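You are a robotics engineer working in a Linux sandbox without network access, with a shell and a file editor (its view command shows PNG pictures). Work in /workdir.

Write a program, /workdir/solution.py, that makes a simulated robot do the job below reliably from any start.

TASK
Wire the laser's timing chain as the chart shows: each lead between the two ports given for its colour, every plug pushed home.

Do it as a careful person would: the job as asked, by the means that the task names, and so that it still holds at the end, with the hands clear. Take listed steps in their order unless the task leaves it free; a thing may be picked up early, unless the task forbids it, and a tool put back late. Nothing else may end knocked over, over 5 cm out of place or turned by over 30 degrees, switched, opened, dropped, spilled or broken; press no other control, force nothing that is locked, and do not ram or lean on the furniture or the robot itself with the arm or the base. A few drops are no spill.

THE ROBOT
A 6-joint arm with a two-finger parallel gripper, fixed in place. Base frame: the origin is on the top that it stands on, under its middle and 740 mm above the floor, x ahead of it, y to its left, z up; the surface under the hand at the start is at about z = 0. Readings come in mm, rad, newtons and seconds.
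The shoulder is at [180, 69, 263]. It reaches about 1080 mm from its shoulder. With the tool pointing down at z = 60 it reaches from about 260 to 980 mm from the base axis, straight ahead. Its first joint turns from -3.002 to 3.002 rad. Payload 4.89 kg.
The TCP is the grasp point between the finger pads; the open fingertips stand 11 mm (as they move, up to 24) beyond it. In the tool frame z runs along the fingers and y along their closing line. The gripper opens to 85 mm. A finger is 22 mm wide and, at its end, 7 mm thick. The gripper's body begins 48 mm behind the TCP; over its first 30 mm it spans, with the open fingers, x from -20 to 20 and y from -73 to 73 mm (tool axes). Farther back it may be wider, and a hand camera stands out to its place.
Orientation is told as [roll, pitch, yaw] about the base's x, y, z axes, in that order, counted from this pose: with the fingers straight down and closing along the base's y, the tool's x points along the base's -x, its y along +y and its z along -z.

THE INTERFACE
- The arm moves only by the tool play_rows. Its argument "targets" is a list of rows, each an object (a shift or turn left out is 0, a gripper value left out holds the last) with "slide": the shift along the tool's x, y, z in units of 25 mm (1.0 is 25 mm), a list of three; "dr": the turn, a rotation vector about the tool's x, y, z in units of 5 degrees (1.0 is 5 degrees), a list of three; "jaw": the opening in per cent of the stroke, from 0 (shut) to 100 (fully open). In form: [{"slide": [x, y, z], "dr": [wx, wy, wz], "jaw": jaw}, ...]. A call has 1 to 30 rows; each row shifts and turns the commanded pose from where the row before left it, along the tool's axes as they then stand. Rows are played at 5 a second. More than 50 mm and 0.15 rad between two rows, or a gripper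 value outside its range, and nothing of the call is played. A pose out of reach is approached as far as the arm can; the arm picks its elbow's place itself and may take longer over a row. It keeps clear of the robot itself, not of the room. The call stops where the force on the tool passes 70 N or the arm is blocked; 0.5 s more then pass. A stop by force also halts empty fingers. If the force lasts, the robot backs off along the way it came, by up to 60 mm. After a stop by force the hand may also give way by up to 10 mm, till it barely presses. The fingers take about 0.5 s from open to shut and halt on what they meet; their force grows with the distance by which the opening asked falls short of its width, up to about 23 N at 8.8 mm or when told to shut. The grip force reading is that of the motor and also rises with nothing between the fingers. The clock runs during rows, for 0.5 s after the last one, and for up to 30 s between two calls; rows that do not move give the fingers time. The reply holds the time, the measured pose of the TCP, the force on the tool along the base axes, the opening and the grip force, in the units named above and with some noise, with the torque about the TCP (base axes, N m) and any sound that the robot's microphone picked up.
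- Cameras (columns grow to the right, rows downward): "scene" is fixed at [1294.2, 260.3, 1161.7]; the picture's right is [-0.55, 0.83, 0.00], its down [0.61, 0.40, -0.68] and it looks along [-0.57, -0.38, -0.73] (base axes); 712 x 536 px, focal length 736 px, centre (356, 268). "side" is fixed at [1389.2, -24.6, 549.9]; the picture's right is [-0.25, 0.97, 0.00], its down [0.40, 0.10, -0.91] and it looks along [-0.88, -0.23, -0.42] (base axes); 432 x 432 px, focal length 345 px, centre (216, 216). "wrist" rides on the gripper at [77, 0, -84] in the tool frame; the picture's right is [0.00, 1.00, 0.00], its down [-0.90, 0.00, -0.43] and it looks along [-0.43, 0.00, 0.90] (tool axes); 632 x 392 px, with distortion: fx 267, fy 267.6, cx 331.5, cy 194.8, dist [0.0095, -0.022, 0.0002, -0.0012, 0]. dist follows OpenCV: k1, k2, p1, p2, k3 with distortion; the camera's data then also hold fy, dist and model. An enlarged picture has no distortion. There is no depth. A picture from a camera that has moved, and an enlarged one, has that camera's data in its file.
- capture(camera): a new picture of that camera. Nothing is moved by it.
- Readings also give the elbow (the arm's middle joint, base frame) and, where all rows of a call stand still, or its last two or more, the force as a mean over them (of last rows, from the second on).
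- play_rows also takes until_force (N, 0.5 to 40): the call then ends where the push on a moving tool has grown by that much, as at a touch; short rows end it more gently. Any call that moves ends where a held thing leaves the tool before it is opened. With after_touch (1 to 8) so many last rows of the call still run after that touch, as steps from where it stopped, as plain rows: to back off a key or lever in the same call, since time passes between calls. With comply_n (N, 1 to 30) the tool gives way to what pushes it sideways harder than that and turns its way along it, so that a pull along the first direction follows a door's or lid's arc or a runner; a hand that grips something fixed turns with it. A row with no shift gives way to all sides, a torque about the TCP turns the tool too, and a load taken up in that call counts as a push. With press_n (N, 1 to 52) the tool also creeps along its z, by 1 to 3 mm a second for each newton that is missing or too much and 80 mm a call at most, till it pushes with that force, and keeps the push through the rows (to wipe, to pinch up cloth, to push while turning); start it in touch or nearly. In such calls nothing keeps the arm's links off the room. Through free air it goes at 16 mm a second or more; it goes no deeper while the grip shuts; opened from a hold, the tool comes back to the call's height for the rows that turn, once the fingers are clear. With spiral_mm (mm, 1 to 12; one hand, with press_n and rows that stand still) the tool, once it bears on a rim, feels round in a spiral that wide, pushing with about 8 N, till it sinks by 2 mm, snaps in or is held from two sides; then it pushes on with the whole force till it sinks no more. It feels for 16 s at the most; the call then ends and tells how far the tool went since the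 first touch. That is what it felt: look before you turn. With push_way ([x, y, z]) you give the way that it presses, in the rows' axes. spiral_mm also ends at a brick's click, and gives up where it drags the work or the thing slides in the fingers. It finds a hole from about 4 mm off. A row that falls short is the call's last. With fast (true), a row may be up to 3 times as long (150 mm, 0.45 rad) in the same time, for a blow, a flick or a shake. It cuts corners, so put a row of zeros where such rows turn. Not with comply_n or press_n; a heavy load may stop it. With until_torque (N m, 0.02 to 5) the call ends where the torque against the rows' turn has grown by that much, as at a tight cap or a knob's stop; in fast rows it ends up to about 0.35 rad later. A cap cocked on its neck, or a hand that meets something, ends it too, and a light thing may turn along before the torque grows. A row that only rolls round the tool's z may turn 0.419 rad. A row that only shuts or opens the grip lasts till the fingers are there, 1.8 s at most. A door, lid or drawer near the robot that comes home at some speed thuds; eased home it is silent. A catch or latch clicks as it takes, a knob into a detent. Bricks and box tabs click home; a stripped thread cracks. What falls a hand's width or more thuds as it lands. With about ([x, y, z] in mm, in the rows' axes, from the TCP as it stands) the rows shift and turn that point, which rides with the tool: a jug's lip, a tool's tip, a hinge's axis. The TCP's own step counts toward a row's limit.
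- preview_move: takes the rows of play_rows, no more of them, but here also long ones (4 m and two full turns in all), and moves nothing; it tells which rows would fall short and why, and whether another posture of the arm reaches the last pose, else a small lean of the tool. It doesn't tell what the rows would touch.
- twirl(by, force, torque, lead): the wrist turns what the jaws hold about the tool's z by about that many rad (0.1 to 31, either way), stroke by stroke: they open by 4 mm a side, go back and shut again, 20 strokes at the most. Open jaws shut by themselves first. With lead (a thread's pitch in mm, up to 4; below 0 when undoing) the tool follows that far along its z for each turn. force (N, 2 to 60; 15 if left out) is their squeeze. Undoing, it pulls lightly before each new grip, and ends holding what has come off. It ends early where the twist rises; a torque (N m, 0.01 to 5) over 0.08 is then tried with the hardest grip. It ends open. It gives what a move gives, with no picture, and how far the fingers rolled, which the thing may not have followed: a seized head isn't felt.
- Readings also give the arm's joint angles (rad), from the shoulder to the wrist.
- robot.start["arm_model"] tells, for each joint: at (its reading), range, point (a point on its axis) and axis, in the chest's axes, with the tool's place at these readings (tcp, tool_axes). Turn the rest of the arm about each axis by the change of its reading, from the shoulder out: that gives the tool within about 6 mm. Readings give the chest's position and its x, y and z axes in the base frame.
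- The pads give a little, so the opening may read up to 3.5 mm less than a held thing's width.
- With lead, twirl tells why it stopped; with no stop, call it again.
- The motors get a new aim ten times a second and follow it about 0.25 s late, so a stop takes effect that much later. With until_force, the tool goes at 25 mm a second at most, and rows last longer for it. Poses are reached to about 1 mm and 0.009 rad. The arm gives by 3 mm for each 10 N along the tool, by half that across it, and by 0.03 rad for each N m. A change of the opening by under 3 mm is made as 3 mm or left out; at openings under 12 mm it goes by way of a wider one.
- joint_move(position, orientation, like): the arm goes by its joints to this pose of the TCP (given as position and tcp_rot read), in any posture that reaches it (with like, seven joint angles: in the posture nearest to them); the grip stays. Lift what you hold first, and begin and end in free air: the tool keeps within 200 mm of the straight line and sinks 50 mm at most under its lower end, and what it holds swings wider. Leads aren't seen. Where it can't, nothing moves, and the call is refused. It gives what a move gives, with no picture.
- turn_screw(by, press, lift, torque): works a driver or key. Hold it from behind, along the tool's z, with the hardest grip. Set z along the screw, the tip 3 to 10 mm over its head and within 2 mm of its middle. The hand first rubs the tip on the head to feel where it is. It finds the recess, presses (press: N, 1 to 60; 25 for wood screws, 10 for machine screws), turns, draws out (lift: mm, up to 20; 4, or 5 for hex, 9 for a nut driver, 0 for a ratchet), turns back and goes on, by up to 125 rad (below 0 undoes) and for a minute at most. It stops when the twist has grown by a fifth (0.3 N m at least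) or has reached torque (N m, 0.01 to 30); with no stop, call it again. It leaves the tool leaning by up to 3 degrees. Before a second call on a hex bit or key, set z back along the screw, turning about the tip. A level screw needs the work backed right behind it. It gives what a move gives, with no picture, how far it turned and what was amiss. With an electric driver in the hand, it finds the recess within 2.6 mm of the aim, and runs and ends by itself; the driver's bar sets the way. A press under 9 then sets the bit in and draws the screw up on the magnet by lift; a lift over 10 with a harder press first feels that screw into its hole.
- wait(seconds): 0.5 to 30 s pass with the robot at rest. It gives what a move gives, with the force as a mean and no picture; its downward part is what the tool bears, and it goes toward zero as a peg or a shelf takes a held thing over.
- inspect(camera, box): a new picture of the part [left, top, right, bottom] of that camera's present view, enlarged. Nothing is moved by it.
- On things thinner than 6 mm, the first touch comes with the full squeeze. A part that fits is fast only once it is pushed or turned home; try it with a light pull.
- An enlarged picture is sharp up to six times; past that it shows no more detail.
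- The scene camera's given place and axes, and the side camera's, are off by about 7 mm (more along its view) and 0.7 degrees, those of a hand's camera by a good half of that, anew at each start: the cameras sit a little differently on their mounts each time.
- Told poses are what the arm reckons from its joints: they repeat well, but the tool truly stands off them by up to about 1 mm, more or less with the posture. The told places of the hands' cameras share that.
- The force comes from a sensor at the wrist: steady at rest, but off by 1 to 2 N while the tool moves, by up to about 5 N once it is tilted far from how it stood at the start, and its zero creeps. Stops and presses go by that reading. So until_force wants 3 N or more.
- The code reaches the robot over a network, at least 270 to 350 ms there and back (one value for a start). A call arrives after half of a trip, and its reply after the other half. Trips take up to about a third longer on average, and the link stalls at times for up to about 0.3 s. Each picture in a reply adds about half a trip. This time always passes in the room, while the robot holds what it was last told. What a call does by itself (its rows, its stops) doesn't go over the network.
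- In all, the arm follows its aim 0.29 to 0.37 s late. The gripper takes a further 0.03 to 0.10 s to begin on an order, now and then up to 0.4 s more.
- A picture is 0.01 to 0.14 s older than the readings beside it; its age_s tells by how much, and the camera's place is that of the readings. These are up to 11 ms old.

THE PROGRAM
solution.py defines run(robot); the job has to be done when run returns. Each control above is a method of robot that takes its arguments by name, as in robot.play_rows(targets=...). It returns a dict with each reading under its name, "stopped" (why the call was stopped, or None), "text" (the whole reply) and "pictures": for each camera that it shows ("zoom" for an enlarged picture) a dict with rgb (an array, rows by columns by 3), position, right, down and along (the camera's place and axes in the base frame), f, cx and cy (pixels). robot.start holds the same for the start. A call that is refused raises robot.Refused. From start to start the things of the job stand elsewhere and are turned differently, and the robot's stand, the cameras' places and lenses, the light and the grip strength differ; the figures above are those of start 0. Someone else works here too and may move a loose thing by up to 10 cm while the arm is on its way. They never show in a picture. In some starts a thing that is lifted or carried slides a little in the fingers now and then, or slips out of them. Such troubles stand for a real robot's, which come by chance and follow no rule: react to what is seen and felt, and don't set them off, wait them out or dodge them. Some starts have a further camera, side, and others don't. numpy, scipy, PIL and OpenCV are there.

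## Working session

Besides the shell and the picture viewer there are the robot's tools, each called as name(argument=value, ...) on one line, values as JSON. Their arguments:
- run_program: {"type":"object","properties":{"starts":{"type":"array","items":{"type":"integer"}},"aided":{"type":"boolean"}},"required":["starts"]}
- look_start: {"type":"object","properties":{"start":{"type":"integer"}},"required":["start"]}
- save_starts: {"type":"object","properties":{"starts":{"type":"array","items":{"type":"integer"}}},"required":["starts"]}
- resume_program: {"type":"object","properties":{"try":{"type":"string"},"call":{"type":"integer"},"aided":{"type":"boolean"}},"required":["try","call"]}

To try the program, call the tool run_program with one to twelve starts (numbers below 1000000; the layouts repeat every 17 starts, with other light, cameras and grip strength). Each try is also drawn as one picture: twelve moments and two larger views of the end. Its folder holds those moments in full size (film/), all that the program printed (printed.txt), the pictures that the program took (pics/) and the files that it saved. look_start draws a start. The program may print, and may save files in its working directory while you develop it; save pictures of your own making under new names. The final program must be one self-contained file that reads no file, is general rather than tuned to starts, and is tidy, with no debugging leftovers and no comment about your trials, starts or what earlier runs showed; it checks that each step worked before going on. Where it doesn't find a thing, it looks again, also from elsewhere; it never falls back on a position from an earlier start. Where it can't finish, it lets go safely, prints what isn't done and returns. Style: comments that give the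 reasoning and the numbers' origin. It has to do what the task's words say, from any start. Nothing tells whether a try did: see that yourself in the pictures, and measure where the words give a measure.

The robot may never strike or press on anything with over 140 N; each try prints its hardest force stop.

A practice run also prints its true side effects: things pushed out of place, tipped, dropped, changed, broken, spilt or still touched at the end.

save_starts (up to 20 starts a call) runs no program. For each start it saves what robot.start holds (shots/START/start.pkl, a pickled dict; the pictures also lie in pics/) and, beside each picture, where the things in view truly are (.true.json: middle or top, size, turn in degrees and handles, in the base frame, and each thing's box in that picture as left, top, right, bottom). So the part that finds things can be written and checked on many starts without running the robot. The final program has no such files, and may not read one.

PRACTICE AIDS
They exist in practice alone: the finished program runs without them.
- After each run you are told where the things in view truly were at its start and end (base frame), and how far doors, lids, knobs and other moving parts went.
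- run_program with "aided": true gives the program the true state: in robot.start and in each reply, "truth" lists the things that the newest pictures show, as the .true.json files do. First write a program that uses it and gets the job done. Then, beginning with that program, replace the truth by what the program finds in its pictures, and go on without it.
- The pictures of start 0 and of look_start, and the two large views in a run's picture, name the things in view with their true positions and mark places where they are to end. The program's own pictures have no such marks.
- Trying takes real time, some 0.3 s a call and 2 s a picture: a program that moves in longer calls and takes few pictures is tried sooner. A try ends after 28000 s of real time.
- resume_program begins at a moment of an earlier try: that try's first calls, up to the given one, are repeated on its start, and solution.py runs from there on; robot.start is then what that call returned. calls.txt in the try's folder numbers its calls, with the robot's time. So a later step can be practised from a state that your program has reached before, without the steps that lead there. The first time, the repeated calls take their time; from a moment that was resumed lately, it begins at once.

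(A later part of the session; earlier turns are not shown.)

```bash
cd /workdir/dev; cat parts/50_plugs.py parts/60_survey.py
```

```text
# -------------------------------------------------------------------------------------------------- plugs

# The leads' hues against the grey bench, as angles in the plane of `chroma`. They scatter by 5 degrees.
HUES = {"red": deg(2), "orange": deg(29), "yellow": deg(56), "green": deg(135), "blue": deg(-141)}


def chroma(rgb):
    """Colour without lightness, as complex numbers. It is made of logarithms, so a cast only adds a constant."""
    red, green, blue = np.moveaxis(np.log(np.asarray(rgb, np.float32) + 12), -1, 0)
    return red - (green + blue) / 2 + 0.866j * (green - blue)


def ink(rgb, colour, cast):
    """How strongly each pixel has a lead's colour: about 0.5 to 1 on it. For white it is the lightness."""
    tint = chroma(rgb) - cast
    if colour == "white":
        return (np.log(rgb.mean(-1) + 12) - 1.5 * np.maximum(np.abs(tint) - 0.12, 0)).astype(np.float32)
    tint = tint * np.exp(-1j * HUES[colour])
    tolerance = deg(30 if colour in ("green", "blue") else 14)  # red, orange and yellow are 27 degrees apart
    return (np.abs(tint) * np.exp(-(np.angle(tint) / tolerance) ** 4)).astype(np.float32)


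@dataclass(eq=False)
class Plug:
    colour: str
    tip: np.ndarray
    axis: np.ndarray  # from the cable toward the tip
    score: float = 0.0
    view: View = None   # the picture from above that it was found in,
    cable: tuple = ()   # its cable as traced there,
    under: tuple = ()   # and the colours of the leads that lie on that

    def at(self, back):
        """The point of its axis so far behind the tip."""
        return self.tip - np.multiply.outer(back, self.axis)

    @property
    def middle(self):
        return self.at((COLLAR_END + BARREL_END) / 2)

    @property
    def heading(self):
        return math.atan2(self.axis[1], self.axis[0])

    @property
    def pitch(self):
        return math.asin(self.axis[2])

    def in_tool(self, pose):
        return replace(self, tip=pose.to_tool(self.tip), axis=self.axis @ pose.axes)

    def in_base(self, pose):
        return replace(self, tip=pose.to_base(self.tip), axis=pose.axes @ self.axis)


def find_plugs(view, bench, cast):
    """The plugs that lie on the bench in a picture from above, to about 2 mm."""
    height, width = view.rgb.shape[:2]
    spots = view.at_height(grid(np.linspace(0, width, 9), np.linspace(0, height, 9)), PLUG_RADIUS)
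    spots = bench.row.to_local(spots[np.linalg.norm(spots - view.place, axis=1) < 2.2 * view.place[2]])
    us, ns = (np.arange(low, high, 1.5) for low, high in zip(spots.min(0)[:2], spots.max(0)[:2]))
    places = bench.row.to_base(grid(us, ns, [PLUG_RADIUS])).reshape(len(us), len(ns), 3)
    pixels = view.project(places)
    rgb = sample(blur(view.rgb, max(0.5, 0.5 * view.scale(places.mean((0, 1))))), pixels)
    images = {}
    for colour in CHART:
        image = ink(rgb, colour, cast)
        if colour == "white":
            ground = cv2.medianBlur(rgb.mean(2).astype(np.uint8), 25)
            image = np.maximum(image - np.log(ground + np.float32(12)), 0)
        image[~view.shows(pixels, 2)] = 0
        strength = cv2.dilate(blur(image, 1.3), np.ones((9, 9), np.uint8))
        images[colour] = np.minimum(image / np.maximum(strength, 0.2 if colour == "white" else 0.4), 1)
    # Where another lead shows, this one may lie under it.
    hidden = 0.6 * np.minimum(sum(images.values()), 1)
    # A plug from above, as points (behind the barrel's middle, aside) that have its colour or haven't.
    along = np.linspace(-10, 10, 7)
    parts = [grid(along, [-4.5, 4.5]), grid(np.linspace(14, 35, 8), [-1, 1]),  # barrel, boot and cable
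             grid(along, [-9.5, 9.5]), grid([18, 22, 26], [-6.5, 6.5]),        # beside them
             grid([-33, -36, -39], [-1, 1]), grid([-15, -18], [-5, 5])]        # before the pin, collar
    weights = np.concatenate([np.full(len(part), weight / len(part))
                              for part, weight in zip(parts, (0.75, 0.25, -0.4, -0.3, -0.15, -0.2))])
    back, aside = np.concatenate(parts).T / 1.5
    found = []
    for colour, image in images.items():
        layers = np.dstack([np.maximum(image, hidden), image])
        # A barrel is the only part of a lead that is wide enough to stay strong under this blur.
        for cell in peaks(blur(image, 2.7), 0.5, 4)[:12]:
            if bench.distance(places[tuple(cell)]) < 3:
                continue
            best = np.array([*cell, 0.0])
            for trials in (grid(np.arange(-6, 7, 1.5), np.arange(-6, 7, 1.5), np.radians(np.arange(0, 360, 12))),
                           grid(np.arange(-1.5, 1.6, 0.5), np.arange(-1.5, 1.6, 0.5), np.radians(np.arange(-9, 10, 3)))):
                row, column, turn = (best + trials).T[..., None]
                values = sample(layers, np.stack([column - back * np.sin(turn) + aside * np.cos(turn),
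                                                  row - back * np.cos(turn) - aside * np.sin(turn)], -1))
                score = np.where(weights > 0, values[..., 0], values[..., 1]) @ weights
                best = best + trials[score.argmax()]
            axis = level(bench.row.turn + best[2])
            middle = bench.row.to_base([us[0] + 1.5 * best[0], ns[0] + 1.5 * best[1], PLUG_RADIUS])
            plug = Plug(colour, middle + axis * (COLLAR_END + BARREL_END) / 2, axis, float(score.max()), view)
            if plug.score > 0.6 and view.shows(view.project(plug.at([0, BOOT_END])), 4).all():
                found.append(plug)
    return distinct(found)


def distinct(plugs):
    """The best of each group of findings that are too near together to be different plugs."""
    kept = []
    for plug in sorted(plugs, key=lambda plug: -plug.score):
        if all(math.dist(plug.middle[:2], other.middle[:2]) > 11 for other in kept):
            kept.append(plug)
    return kept


def mark_leads(view, cast, wired):
    """Masks for a picture from above: each lead, "any" of them, the "wired" ones, and what is as "thick" as a plug."""
    rgb = blur(view.rgb, 1.0)
    light, tint = rgb.mean(2), np.abs(chroma(rgb) - cast)
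    ground = cv2.medianBlur(light.astype(np.uint8), 41)
    leads = ((tint > 0.3) | (light + 12 > 1.3 * (ground + 12.0))).astype(np.uint8)
    size = 2 * round(4 * view.focal[0] / view.place[2]) + 1  # 8 mm on the bench
    masks = {colour: ink(rgb, colour, cast) > 0.4 for colour in HUES} | {"white": leads & (tint < 0.2), "any": leads}
    masks["wired"] = np.any([masks[colour] for colour in wired] + [0 * leads], 0)
    masks["thick"] = cv2.morphologyEx(leads, cv2.MORPH_OPEN, cv2.getStructuringElement(cv2.MORPH_ELLIPSE, (size, size)))
    return {name: mask.astype(np.uint8) for name, mask in masks.items()}


def trace_cable(plug, cast, length=220.0, step=10.0):
    """Points and forward directions of the cable behind a plug, as far as its picture shows it."""
    view = plug.view
    image = blur(ink(blur(view.rgb, 0.7), plug.colour, cast), 0.8)
    # A cable is what stands out from its surroundings as a thin line.
    image = np.minimum(cv2.morphologyEx(image, cv2.MORPH_TOPHAT, np.ones((15, 15), np.uint8)), 0.4)
    place, heading, trace = plug.at(BOOT_END), plug.heading + math.pi, []
    # Look three steps ahead along arcs, so that the trace goes straight on where cables cross.
    arcs = grid(np.radians(np.arange(-16, 17, 2)), np.arange(-0.02, 0.021, 0.005))
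    ahead = np.arange(1, 3 * step + 1)
    while len(trace) * step < length:
        headings = heading + arcs[:, :1] + arcs[:, 1:] * ahead
        points = place + np.cumsum(np.stack([np.cos(headings), np.sin(headings), 0 * headings], -1), axis=1)
        pixels = view.project(points)
        score = (sample(image, pixels) * view.shows(pixels, 2)).mean(1) - 0.1 * np.abs(arcs[:, 0])
        best = score.argmax()
        if score[best] < 0.13:
            break
        place, heading = points[best, int(step) - 1], headings[best, int(step) - 1]
        trace.append((place, -level(heading)))
    return trace


def lying_across(plug, line):
    """The colours of the leads that hide a part of this line along a plug or its cable, in the plug's picture."""
    points = np.concatenate([np.linspace(a, b, round(math.dist(a, b))) for a, b in zip(line, line[1:])])
    pixels = plug.view.project(points)
    return {colour for colour in CHART if colour != plug.colour and sample(plug.view.leads[colour], pixels).sum() >= 3}


def plug_edges():
    """A plug's edges as rows (part, behind the tip, radius, angle round from the camera's side, way, in ink).

    The colour, or else the lightness, falls off across an edge: way 0 is sideways, 1 toward the tip, -1 back.
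    """
    sides, arc = [-math.pi / 2, math.pi / 2], np.radians(np.linspace(-60, 60, 13))
    boot = grid(np.linspace(44, 51, 6), sides)
    return np.concatenate([
        grid([0], np.linspace(19, 39, 11), [PLUG_RADIUS], [-math.pi / 2], [0], [1]),   # the barrel's sides
        grid([1], np.linspace(19, 39, 11), [PLUG_RADIUS], [math.pi / 2], [0], [1]),
        grid([2], [COLLAR_END], [PLUG_RADIUS], arc, [1], [1]),                         # its border with the collar
        [(3, back, np.interp(back, [BARREL_END, BOOT_END], BOOT_RADII), side, 0, 1) for back, side in boot],
        grid([4], [BARREL_END - 0.2], [PLUG_RADIUS - 0.2], arc, [-1], [0]),            # its shaded rear face
        grid([5], [BARREL_END], [BOOT_RADII[0]], arc[::2], [1], [0]),
        grid([6], [BOOT_END], [BOOT_RADII[1]], arc[::2], [-1], [0]),                   # the boot's shaded end
    ])


PLUG_EDGES = plug_edges()


def edge_pixels(plug, view, outward=0.0):
    """Where the view shows the plug's edges, or points so far across them."""
    _, back, radius, angle, way, _ = PLUG_EDGES.T
    middle = plug.at(back)
    toward = view.place - middle
    toward -= np.outer(toward @ plug.axis, plug.axis)
    distance = np.linalg.norm(toward, axis=1)
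    angle = np.where(way == 0, np.sign(angle) * np.arccos(radius / distance), angle)  # where the ray grazes
    spoke = unit(toward) * np.cos(angle)[:, None] + np.cross(plug.axis, unit(toward)) * np.sin(angle)[:, None]
    across = np.where(way[:, None] == 0, spoke, np.outer(way, plug.axis))
    return view.project(middle + spoke * radius[:, None] + across * outward)


def fit_plug(guess, views, cast, spread, up=UP, reaches=(4.0, 2.0, 1.0)):
    """Fit a plug to its edges in enlarged pictures; its score is the share of each part's edges that are met.

    `spread` tells how far the guess may be out: along, aside and up (mm), in heading and in pitch.
    """
    aside = unit(np.cross(up, guess.axis))
    axes = np.array([guess.axis, aside, np.cross(guess.axis, aside)])

    def placed(x):
        axis = unit(np.array([1.0, x[3], x[4]]) @ axes)
        return replace(guess, tip=guess.middle + x[:3] @ axes + axis * (COLLAR_END + BARREL_END) / 2, axis=axis)

    images = []
    for view in views:
        rgb = blur(view.rgb, max(0.7, 0.15 * view.scale(guess.middle)))
        images.append((ink(rgb, guess.colour, cast), np.log(rgb.mean(2) + 12)))
    part, in_ink = PLUG_EDGES[:, 0], PLUG_EDGES[:, 5:] > 0
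    x = np.zeros(5)
    for reach in reaches:
        plug, marks = placed(x), []
        for view, (inked, light) in zip(views, images):
            pixels, scale = edge_pixels(plug, view), view.scale(plug.middle)
            normals = unit(edge_pixels(plug, view, 0.1) - pixels)
            offsets = np.linspace(-reach, reach, 61)
            line = pixels[:, None] + normals[:, None] * offsets[:, None] * scale
            fall = -np.gradient(np.where(in_ink, sample(inked, line), sample(light, line)), offsets, axis=1)
            best = fall.argmax(1)
            clear = (best > 0) & (best < 60) & (fall.max(1) > 0.12) & view.shows(pixels, 3)
            marks.append((view, line[np.arange(len(line)), best], normals / scale, clear))

        def misses(x):
            plug = placed(x)
            return np.array([np.where(clear, ((edge_pixels(plug, view) - found) * normals).sum(1), 9.0)
                             for view, found, normals, clear in marks])

        # The edges count by Cauchy's weights, so that a cable across the plug doesn't drag the fit.
        soft = 0.2 * reach
        fit = least_squares(lambda x: np.append(np.sign(m := misses(x)) * np.sqrt(np.log1p((m / soft) ** 2)), x / spread),
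                            x, x_scale=spread)
        x = fit.x
    met = np.abs(misses(x)) < 0.5
    return replace(placed(x), score=np.array([met[:, part == index].mean() for index in np.unique(part)]))


def held_edges():
    """The edges that a plug shows between the pads: points (behind the tip, aside, up), and points just across them."""
    def circle(back, radius, angles, further, wider):
        angles = np.radians(angles)
        return [np.column_stack([0 * angles + b, r * np.sin(angles), r * np.cos(angles)])
                for b, r in ((back, radius), (back + further, radius + wider))]

    flank = np.linspace(85, 130, 6)
    parts = [circle(COLLAR_END, PLUG_RADIUS, np.linspace(-65, 65, 19), -0.1, 0.1),
             circle(BARREL_END - 0.5, PLUG_RADIUS - 0.12, np.linspace(-60, 60, 13), -0.1, 0.1),
             circle(BARREL_END - 0.5, PLUG_RADIUS - 0.12, np.append(flank, -flank), 0, 0.1)]
    parts += [circle(back, np.interp(back, [BARREL_END, BOOT_END], BOOT_RADII) - 0.1, np.array([-90, 90]), 0, 0.1)
              for back in np.linspace(47.5, 51.5, 5)]
    return [np.concatenate(points) for points in zip(*parts)]


def fit_held(guess, view, cast, reach=1.0):
    """Fit a held plug, in the tool frame, to a picture; its score is how clearly its edges show, from 0 to 1.

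    The pads leave it free to slide along (10 mm), to sink (5 mm) and to swing (24 degrees): `reach` scales these.
    """
    edges, across = held_edges()
    pivot = guess.at(30.0)
    tilt = math.asin(guess.axis[2])

    def frames(x):
        along, rise, swing, aside = np.atleast_2d(x).T
        axis = np.column_stack([-np.cos(tilt + swing), 0 * swing, np.sin(tilt + swing)])
        up = np.cross([0, -1, 0], axis)
        return pivot + axis * (30 + along[:, None]) + up * rise[:, None] + np.outer(aside, [0, 1, 0]), axis, up

    def pixels(x, points):
        tip, axis, up = (v[:, None] for v in frames(x))
        return view.project(view.pose.to_base(tip - axis * points[:, :1] + points[:, 1:2] * [0, 1, 0] + up * points[:, 2:]))

    best = np.zeros(4)
    scale = view.scale(view.pose.to_base(pivot))
    # Seen from the camera, sinking looks much like sliding back; only the plug's size tells them apart.
    sight = unit(pivot - view.pose.to_tool(view.place))
    sight = np.array([sight @ guess.axis, sight @ np.cross([0, -1, 0], guess.axis), 0, 0])
    ways = np.array([[-sight[1], sight[0], 0, 0], sight, [0, 0, deg(3), 0], [0, 0, 0, 1]])
    for soft, counts, steps in ((0.5, (round(14 * reach), round(3 * reach), round(11 * reach), 1), (0.5, 2.5, 0.7, 0.7)),
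                                (0.25, (3, 4, 4, 2), (0.2, 1.0, 0.25, 0.25)), (0.15, (2, 4, 3, 2), (0.1, 0.4, 0.12, 0.1))):
        rgb = blur(view.rgb, soft * scale)
        image = np.dstack([np.log(rgb + 12), ink(rgb, guess.colour, cast)])
        trials = best + grid(*(np.arange(-count, count + 1) * step for count, step in zip(counts, steps))) @ ways
        normals = unit(pixels(best, across) - pixels(best, edges)) * soft * scale
        places = pixels(trials, edges)
        fall = sample(image, places - normals) - sample(image, places + normals)
        # Light and shade vary, so any change counts; but at the collar it has to be the lead's colour that ends.
        contrast = np.where(edges[:, 0] == COLLAR_END, 2 * np.maximum(fall[..., 3], 0), np.linalg.norm(fall[..., :3], axis=-1))
        clear = (contrast / (contrast + 0.35)).mean(1)
        index = (clear - np.abs(trials @ np.linalg.inv(ways)) @ [0.002, 0.012, 0.005, 0]).argmax()  # the least slip wins a tie
        best = trials[index]
    tip, axis, _ = frames(best)
    return Plug(guess.colour, tip[0], axis[0], clear[index])


# --------------------------------------------------------------------------------------------- the survey

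class Unfinished(Exception):
    """The job can't be carried on."""


def around(point, radius):
    return point + grid(*[[-radius, radius]] * 3)


def survey(arm):
    """Find the instruments and their ports, and calibrate the hand camera on them."""
    robot = arm.robot
    guesses = [guess_row(View(picture)) for name, picture in robot.start["pictures"].items() if name != "wrist"]
    for row, _ in sorted(guesses, key=lambda guess: -guess[1]):
        bench = arm.bench = Bench(row)
        # Stay far off at first: this guess may be 50 mm out.
        for u, elevation in ((-80, 38), (-20, 46), (-140, 42)):
            target = row.to_base([u, 0, PORT_HEIGHT])
            if arm.travel([arm.viewpoint(target, row.inward - deg(aside), deg(elevation), 330) for aside in (0, 15, 30)],
                          clearance=70, jaw=STROKE) \
                    and bench.fit_row(arm.look(row.to_base(grid([u - 220, u + 220], [0], [0, 80])))):
                break
        else:
            continue
        break
    else:
        raise Unfinished("the instruments were not found")

    for name in ("oscilloscope", "gate unit", "laser driver"):
        frame = bench.frames[name]
        target = frame.to_base([0, 10, PORT_HEIGHT])
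        for aside, elevation, distance in ((0, 45, 280), (-25, 42, 290), (-45, 38, 310), (-15, 55, 330), (15, 50, 300)):
            if arm.travel([arm.viewpoint(target, frame.inward + deg(aside), deg(elevation), distance)], clearance=60) \
                    and bench.fit_instrument(arm.look(frame.to_base(grid([-120, 120], [-30, 60], [PORT_HEIGHT]))), name):
                break
        else:
            raise Unfinished(f"the {name}'s ports were not found")

    # Views from different sides and heights tell the camera's error apart from the ports' places.
    # (ports, turn from straight on, elevation, distance)
    stations = [(("LAMP", "Q-SWITCH"), -25, 35, 220), (("LAMP", "Q-SWITCH"), 35, 35, 220),
                (("A", "B", "C", "D", "E"), 35, 38, 250), (("A", "B", "C", "D", "E"), 0, 60, 250),
                (("A", "B", "C", "D", "E"), -40, 30, 240), (("D", "E", "GATE", "MONITOR"), 0, 38, 210),
                (("GATE", "MONITOR"), -40, 32, 200), (("CH 1", "CH 2", "TRIG"), -50, 28, 270),
                (("CH 1", "CH 2", "TRIG"), -10, 50, 240)]
    sightings = []

    def sight(ports, aside, elevation, distance):
        places = np.array([bench.port(port) for port in ports])
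        if arm.travel(arm.viewpoints(places.mean(0), bench.panel(ports[0]).inward + deg(aside), deg(elevation), distance), 25):
            view = arm.look([around(place, 20) for place in places])
            pixels = {port: bench.see_port(view, port, 15) for port in ports}
            sightings.extend((view, port, pixel) for port, pixel in pixels.items() if pixel is not None)

    for count, station in enumerate(stations):
        sight(*station)
        if count > 2 and sightings:
            arm.camera_error, _ = bench.adjust(sightings)
    for aside, elevation in ((-20, 45), (10, 42), (-35, 40), (None, None)):
        arm.camera_error, misses = bench.adjust(sightings)
        good = [port for (_, port, _), miss in zip(sightings, misses) if miss < 1.5]
        unsure = [ports for _, _, _, ports, _ in INSTRUMENTS.values() if sum(good.count(port) > 1 for port in ports) < 2]
        if not unsure:
            return bench
        if aside is None:
            raise Unfinished(f"the ports {[port for ports in unsure for port in ports]} were not seen well")
        for ports in unsure:
            sight(tuple(ports), aside, elevation, 240)
```

```bash
cd /workdir/dev; sed -n 1,330p parts/70_job.py
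```

```text
# ------------------------------------------------------------------------------------------------ the job

CORNER = np.array([FINGER_HALF_WIDTH, 0.0, FINGER_END])  # the fingers' lowest edge while the hand leans back
DEEP = PLUG_RADIUS - 1.0                        # that edge goes so far below a plug's axis: to 1 mm over the bench,
SHALLOW = PLUG_RADIUS - 2 * CABLE_RADIUS - 0.1  # or just over the cables that lie on it
LEG = 280.0  # a lead at rest is a hairpin, with its bend so far behind the tips
SNAG = 6.0   # a seated plug comes out at 8.5 N, so no lead is pulled harder than this
HOME = 2.2   # a plug that has snapped in is seen within this of its place; one that hasn't stands out by 4.5 mm or more
MOST_TRIES = 12  # failures allowed for each lead
COLOURS = {port: colour for colour, ports in CHART.items() for port in ports}
# Places (u, n) before the row to look down on when a plug is missing, the likeliest first, and how steeply.
LOOKOUTS = [(-130, 130, 85), (70, 130, 85), (70, 300, 85), (-130, 300, 85), (-130, 450, 85), (120, 450, 85), (270, 150, 85),
            (-330, 130, 85), (-300, 380, 85), (300, 320, 85), (-60, 40, 60), (200, 50, 60), (-280, 50, 60),
            (-200, 180, 62), (20, 200, 62)]


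class Mishap(Exception):
    """A step didn't work, but may when it is tried afresh."""


@dataclass(frozen=True)
class Hold:
    """A way to hold a plug: the hand leans back by `tilt`; its lowest edge is `back` behind the tip, `sink` under it."""
    tilt: float
    back: float
    sink: float

    @property
    def cost(self):
        """How far it is from the firmest hold, which has 17 mm of the barrel between the pads."""
        return abs(self.tilt - 20) / 7 + abs(self.back - 38) / 5 + 2 * (self.sink < DEEP)

    def plug(self, colour):
        """The plug so held, in the tool frame."""
        axis = np.array([-math.cos(deg(self.tilt)), 0.0, math.sin(deg(self.tilt))])
        return Plug(colour, CORNER + self.sink * np.cross([0, -1, 0], axis) + self.back * axis, axis)


HOLDS = sorted([Hold(tilt, back, DEEP) for tilt in (20, 16, 14, 12, 8) for back in (38, 44, 50)]
               + [Hold(tilt, back, DEEP) for tilt, back in ((27, 32), (27, 38), (13, 52), (12, 53))]
               + [Hold(tilt, back, SHALLOW) for tilt in (12, 8) for back in (39, 44)], key=lambda hold: hold.cost)
# Ways to take a plug: (cost, hold, yaw, roll). The shutting fingers turn a plug by a few degrees, which helps at the last
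# joint's end. In a shallow hold the hand can also lean away from a panel, till the lower finger meets the bench.
GRASPS = sorted(((hold.cost + abs(yaw) / 6 + abs(roll) / 10, hold, yaw, roll) for hold in HOLDS for yaw in (0, 7, -7, 14, -14)
                 for roll in ((0,) if hold.sink == DEEP else (0, 9, -9, 17, -17))), key=lambda grasp: grasp[0])
# Ways in to a port: (cost, the gap before it at which the way ends, where (u, n, z) it comes from). Where the robot's own
# foot leaves little room, the hand rolls aside and comes in along the panel.
ENTRIES = ((0, 16, (0, 50, 25)), (1, 8, (0, 8, 55)), (1.5, 8, (90, 15, 25)), (3, 3, (90, 10, 15)), (3, 3, (70, 3, 35)))
ROLLS = (0, -10, 10, -20, 20, -25, -30, -35, -40, -50, -55, -60, -65)


def posing(held, tip, heading, pitch=0.0, roll=0.0):
    """The hand's pose that puts a held plug's tip there, pointing that way."""
    return Pose(tip, heading, math.asin(held.axis[2]) + pitch, roll).putting(held.tip, tip)


def swung(pose, centre, angle):
    """The pose turned about the vertical through this centre."""
    return replace(pose, place=centre + Rotation.from_rotvec(angle * UP).apply(pose.place - centre),
                   heading=pose.heading + angle)


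def opening_for(radius, skew):
    """The opening that clears something round by 3 mm a side when the fingers stand so many degrees askew to it."""
    return max(2 * radius / math.cos(deg(skew)) + 2 * FINGER_HALF_WIDTH * math.tan(deg(abs(skew))) + 6, 15.0)


class Job:
    def __init__(self, arm, bench):
        self.arm, self.bench = arm, bench
        self.cast = None  # the grey bench's chroma in the hand camera's pictures
        self.loose = []   # the plugs on the bench, as last seen
        self.views = []   # the pictures from above, the newest first
        self.recent = []  # those taken since a lead was last touched
        self.spots = []   # and the places that they were meant to show
        self.docking = {}  # what `docking_cost` has worked out
        self.waits = {}   # port: the ports that its plug would shut off
        self.failures = dict.fromkeys(CHART, 0)
        self.awkward = []  # the plugs that couldn't be taken as they lay
        self.missed = []   # the poses in which the fingers didn't get what they came for

    # ---- finding plugs

    def look_down(self, spot, elevation=85):
        """Look at the bench round this spot from above, and bring the list of loose plugs up to date."""
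        arm = self.arm
        self.spots.append(spot)
        sides = sorted(itertools.product((0, 30, -30, 60, -60, 90, -90), (0, 5, -8, -16, -25), (320, 370)),
                       key=lambda side: abs(side[0]) / 30 + abs(side[1]) / 4 + side[2] / 50)
        if not arm.travel(arm.viewpoint(spot * [1, 1, 0], self.bench.row.inward - deg(aside), deg(elevation + steeper),
                                        distance, deg(16)) for aside, steeper, distance in sides):
            return
        # This part of the picture is free of the fingers.
        view = View(arm.robot.inspect(camera="wrist", box=[150, 0, 512, 225])["pictures"]["zoom"], arm.camera_error)
        if self.cast is None:
            tints = chroma(view.rgb)
            self.cast = np.median(tints.real) + 1j * np.median(tints.imag)
        view.leads = mark_leads(view, self.cast, {COLOURS[port] for port in self.bench.filled})
        self.views.insert(0, view)
        self.recent.append(view)
        keep("down", self, view)
        found = [plug for plug in find_plugs(view, self.bench, self.cast) if plug.score > 0.7 and not self.is_seated(plug)]
        for plug in found:
            plug.cable = trace_cable(plug, self.cast)
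            plug.under = lying_across(plug, [plug.at(COLLAR_END + 2), plug.at(BOOT_END)] + [place for place, _ in plug.cable])
        # An older finding stands unless this picture shows that the plug has moved since.
        older = [plug for plug in self.loose if all(math.dist(plug.middle, other.middle) > 11 for other in found)
                 and (plug.view in self.recent or not view.shows(view.project(plug.at([-5, 70])), 10).all())]
        plugs = sorted(found + older, key=lambda plug: (plug.view not in self.recent, -plug.score))
        self.loose = [plug for colour, ports in CHART.items()
                      for plug in [plug for plug in plugs if plug.colour == colour][:len(set(ports) - self.bench.filled)]]

    def is_seated(self, plug):
        """Whether this finding is one of the plugs in the ports, mistaken for one that lies on the bench."""
        place = plug.view.at_height(plug.view.project(plug.middle), PORT_HEIGHT)
        return any(math.dist(place, self.seated(port).middle) < 15
                   and (COLOURS[port] == plug.colour or plug.colour == "white") for port in self.bench.filled)

    def seated(self, port, out=0.0):
        """The plug in this port, so far from home."""
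        normal = self.bench.panel(port).axes[1]
        return Plug(COLOURS[port], self.bench.port(port) + normal * (out - PIN_END), -normal)

    def view_of(self, points):
        """The newest picture from above that shows all these points, or None."""
        return next((view for view in self.views if view.shows(view.project(points)).all()), None)

    def clutter(self, place):
        """The share of the bench round this place that leads cover."""
        points = place + grid(*[np.arange(-36, 37, 3)] * 2, [0])
        view = self.view_of(points)
        return sample(view.leads["any"], view.project(points)).mean() if view else 0.02

    def crowding(self, pose, opening, place, direction, radius):
        """How much of the room under and between the fingers is taken by other things than this round one, 0 to 1."""
        reach = opening / 2 + FINGER_THICKNESS
        # The pads' ends, and their backs as far as these can't just shoulder a plug aside.
        points = pose.to_base(np.concatenate([grid(np.arange(-11, 14, 2), np.linspace(1 - reach, reach - 1, 27), [FINGER_END]),
                                              grid(np.arange(-7, 8, 2), [-reach - 3, -reach - 1, reach + 1, reach + 3], [17])]))
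        view = self.view_of(points)
        if view is None:
            return 0.01
        # (mask, the height at which to look, how high such a thing gets): a wired lead may hang in the air.
        layers = [("any", radius, 2 * CABLE_RADIUS - 0.7), ("thick", radius, 2 * PLUG_RADIUS - 1.5)]
        layers += [("wired", height, height + 5) for height in (10, 25, PORT_HEIGHT)]
        taken = []
        for mask, height, top in layers:
            pixels = view.project(points * [1, 1, 0] + height * UP)
            beside = np.abs((view.at_height(pixels, radius) - place) @ np.cross(UP, direction)) > radius + 2
            taken.append(sample(view.leads[mask], pixels) * beside * (points[:, 2] < top))
        return np.any(taken, 0).mean()

    # ---- planning

    def at_port(self, port, held, roll, gap, offset=(0.0, 0.0, 0.0)):
        """The pose with the held plug's tip so far before the port, and shifted by (u, n, z)."""
        panel = self.bench.panel(port)
        return posing(held, self.bench.port(port) + np.add(offset, [0, gap, 0]) @ panel.axes, panel.inward, roll=roll)

    def docks(self, port, held, slack=0.0):
        """Ways to bring a held plug home, the roomy ones first: (cost, entry, just before the port, home)."""
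        arm = self.arm
        for (tight, leeway), roll in itertools.product(((0, 6), (3, -slack)), ROLLS):
            home = self.at_port(port, held, deg(roll), -PIN_END)
            for cost, gap, offset in ENTRIES if arm.is_clear([home], 2.5 - slack / 3, leeway) else ():
                before, entry = (self.at_port(port, held, deg(roll), gap, shift) for shift in ((0, 0, 0), offset))
                if arm.is_clear(steps_along(entry, [entry, before], 25.0, 1.0), 4 - slack / 3, leeway):
                    yield tight + abs(roll) / 10 + cost, entry, before, home

    def docking_cost(self, port, hold):
        key = port, hold, frozenset(other for other in self.bench.filled if self.are_neighbours(port, other))
        if key not in self.docking:
            self.docking[key] = next(self.docks(port, hold.plug(COLOURS[port])), [math.inf])[0]
        return self.docking[key]

    def are_neighbours(self, port, other):
        return math.dist(self.bench.port(port), self.bench.port(other)) < 190

    def way_in(self, port, held, via, slack):
        """A way by these poses that ends with the held plug just before the port, from where it can go home; or None."""
        for _, entry, before, home in itertools.islice(self.docks(port, held, slack), 8):
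            way = self.arm.way_to(entry, via, then=[before, home])
            if way:
                return way + [before]
        return None

    def plan_order(self):
        """Find the ports that the hand can get at, and those that it needs their neighbours' room for."""
        def cost(port, filled):
            self.bench.filled = filled
            return next((hold.cost + cost for hold in HOLDS if (cost := self.docking_cost(port, hold)) < math.inf), 99)

        alone = {port: cost(port, set()) for port in COLOURS}
        self.waits = {port: set() for port in COLOURS if alone[port] < 99}
        losses = {(port, other): cost(port, {other}) - alone[port]
                  for port, other in itertools.permutations(self.waits, 2) if self.are_neighbours(port, other)}
        self.bench.filled = set()
        for (port, other), loss in losses.items():
            if loss > max(losses[other, port], 1.5):
                self.waits[other].add(port)
        note("costs", {port: round(cost, 1) for port, cost in alone.items() if cost}, {port: waits for port, waits in self.waits.items() if waits})

    def wanted(self, port):
        return port in self.waits and port not in self.bench.filled and self.failures[COLOURS[port]] < MOST_TRIES

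    def open_ports(self, colour):
        """The ports to fill now. A lead isn't begun while its other end would have to lie about and get buried."""
        ports = list(filter(self.wanted, CHART[colour]))
        return [] if any(self.wanted(other) and other not in ports for port in ports for other in self.waits[port]) else ports

    def grasps(self, plug, port):
        """Ways to take this plug where it lies and bring it to this port, the best first: (cost, hold, pose, opening)."""
        tip = plug.tip + UP * max(PLUG_RADIUS - plug.middle[2], 0)
        for cost, hold, yaw, roll in GRASPS:
            pose = posing(hold.plug(plug.colour), tip, plug.heading, plug.pitch, deg(roll))
            pose, opening = swung(pose, plug.at(hold.back - 9), deg(yaw)), opening_for(PLUG_RADIUS, yaw)
            covered = plug.view and lying_across(plug, plug.at(np.array([max(hold.back - 24, COLLAR_END + 2), hold.back + 2])))
            if not covered and self.crowding(pose, opening, tip, plug.axis, PLUG_RADIUS) < 0.018 \
                    and self.docking_cost(port, hold) < math.inf and self.can_come_down(pose, opening):
                yield cost, hold, pose, opening

    def can_come_down(self, pose, opening):
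        return all(pose.apart(other) > 6 for other in self.missed) \
            and self.arm.is_clear([pose.moved(UP * up) for up in (0, 20, 40, 60)], 3.5, 2, opening)

    def setbacks(self, plug):
        """How often this plug couldn't be taken as it lies."""
        return sum(other.colour == plug.colour and math.dist(other.tip, plug.tip) < 6 for other in self.awkward)

    def burying(self, colour):
        """How many other plugs this lead would arch over when it is wired; those close to a panel count double."""
        ports = self.open_ports(colour)
        places = np.reshape([self.bench.panel(port).to_local(other.middle) - self.bench.panel(port).to_local(self.bench.port(port))
                             for port in ports for other in self.loose if other.colour != colour], (-1, 3))
        return sum(((np.abs(places[:, 0]) < 45) & (places[:, 1] < n)).sum() for n in (70, 130))

    def choose(self):
        """The plug to take next and its port, or None if no wanted plug is known."""
        options = []
        for plug in self.loose:
            mates = [other for other in self.loose if other.colour == plug.colour and other is not plug]
            # A lead that lies on this one would be dragged along, so it comes first.
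            covered = any(len(self.open_ports(colour)) == 2 for other in [plug] + mates for colour in other.under)
            for port in self.open_ports(plug.colour):
                grasp, place = not self.setbacks(plug) and next(self.grasps(plug, port), None), self.bench.port(port)
                # Plugs near the panels come first, as wired leads would cover them; a begun lead is finished.
                cost = self.bench.distance(plug.tip, 500) + 0.2 * math.dist(plug.tip, place) + (15 * grasp[0] if grasp else 200) \
                    - 900 * any(other in self.bench.filled for other in CHART[plug.colour]) + 250 * covered \
                    + 110 * self.burying(plug.colour) + 60 * (self.setbacks(plug) + max(self.failures[plug.colour] - 2, 0))
                for mate in mates:
                    # A lead is a springy hairpin. Unless the move opens it, it drives the other plug under this one.
                    side = np.cross(UP, plug.axis + mate.axis + 1e-3)
                    opening = (place - mate.tip) @ unit(side) * np.sign((plug.middle - mate.middle) @ side)
                    cost += np.clip(90 - opening, 0, 200) * (math.dist(plug.tip, mate.tip) < 130)
                options.append((cost, plug, port))
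        return min(options, key=lambda option: option[0])[1:] if options else None

    # ---- taking plugs

    def measure(self, plug, poses, opening):
        """Look at a loose plug from two sides of these poses, ending above it; returns its exact place."""
        arm, views = self.arm, []
        for shifts in ((50, -50, 30, -30), (0,)):
            goals = [pose.moved(UP * 60 + level(pose.heading + math.pi / 2) * shift) for pose in poses for shift in shifts]
            if arm.travel(goals, clearance=3.5, jaw=opening):
                views.append(arm.look([around(plug.at(5), 14), around(plug.at(50), 14)]))
        if not views:
            return plug
        # The plug may be propped up on cables, or have been found the wrong way round.
        pixel = plug.view.project(plug.middle)
        best = None
        for height, way in ((0, 1), (0, -1), (5, 1), (10, 1), (16, 1), (24, 1)):
            middle = plug.view.at_height(pixel, PLUG_RADIUS + height)
            guess = replace(plug, tip=middle + way * (plug.tip - plug.middle), axis=way * plug.axis)
            fitted = fit_plug(guess, views, self.cast, np.array([4, 3, 1.0 + height / 4, deg(6), deg(3 + height)]))
            if best is None or fitted.score.sum() > best.score.sum():
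                best = fitted
            if best.score[:4].min() > 0.7:
                break
        note("  measured", best.middle.round(1), round(math.degrees(best.pitch), 1), len(views), best.score)
        if best.score[:4].mean() < 0.55:
            raise Mishap("the plug is not where it was seen")
        return best

    def take(self, pose, opening, play, widths):
        """Come down on a thing, at most `play` short of this pose, and shut the fingers on it; returns where."""
        arm = self.arm
        way = arm.way_to(pose.moved(UP * 40), then=[pose])
        self.missed.append(pose)
        if not way or not arm.move(way, jaw=opening):
            raise Mishap("the hand can't get there")
        self.recent, self.spots = [], []
        pressing = not arm.move([pose], until_force=SNAG)
        if pressing and arm.now.place[2] > pose.place[2] + play:
            raise Mishap("the fingers came down on something")
        arm.grip(0)
        if not widths[0] < arm.width < widths[1]:
            raise Mishap(f"the fingers shut to {arm.width} mm")
        self.missed.pop()
        pose = arm.now
        if pressing:  # or else the end of that pressure would be felt as a pull on the lead
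            arm.move([pose.moved(4 * UP)])
        return pose

    def pick(self, plug, port):
        """Take a loose plug for this port; False if the hand can't get at it."""
        arm = self.arm
        first = [] if self.setbacks(plug) else list(itertools.islice(self.grasps(plug, port), 3))
        self.awkward.append(plug)
        if not first:
            return False
        exact = self.measure(plug, [pose for _, _, pose, _ in first], first[0][3])
        hopeless = set()
        for _, hold, pose, opening in itertools.islice(self.grasps(exact, port), 40):
            above = pose.moved(UP * 55)
            if hold in hopeless or not arm.way_to(above, then=[pose]):
                continue
            if not self.way_in(port, hold.plug(plug.colour), [above], slack=0):
                hopeless.add(hold)
                continue
            note("  hold", hold, round(math.degrees(wrap(pose.heading - exact.heading))), round(math.degrees(pose.roll)))
            # The pads centre the plug and line it up; the rest of its place in the hand stays as it lay.
            lying = exact.in_tool(self.take(pose, opening, hold.sink - 1.3, (11.0, 14.5)))
            axis = unit(lying.axis * [1, 0, 1])
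            arm.held = Plug(plug.colour, lying.at(31.0) * [1, 0, 1] + 31.0 * axis, axis)
            self.awkward.pop()
            return True
        return False
```

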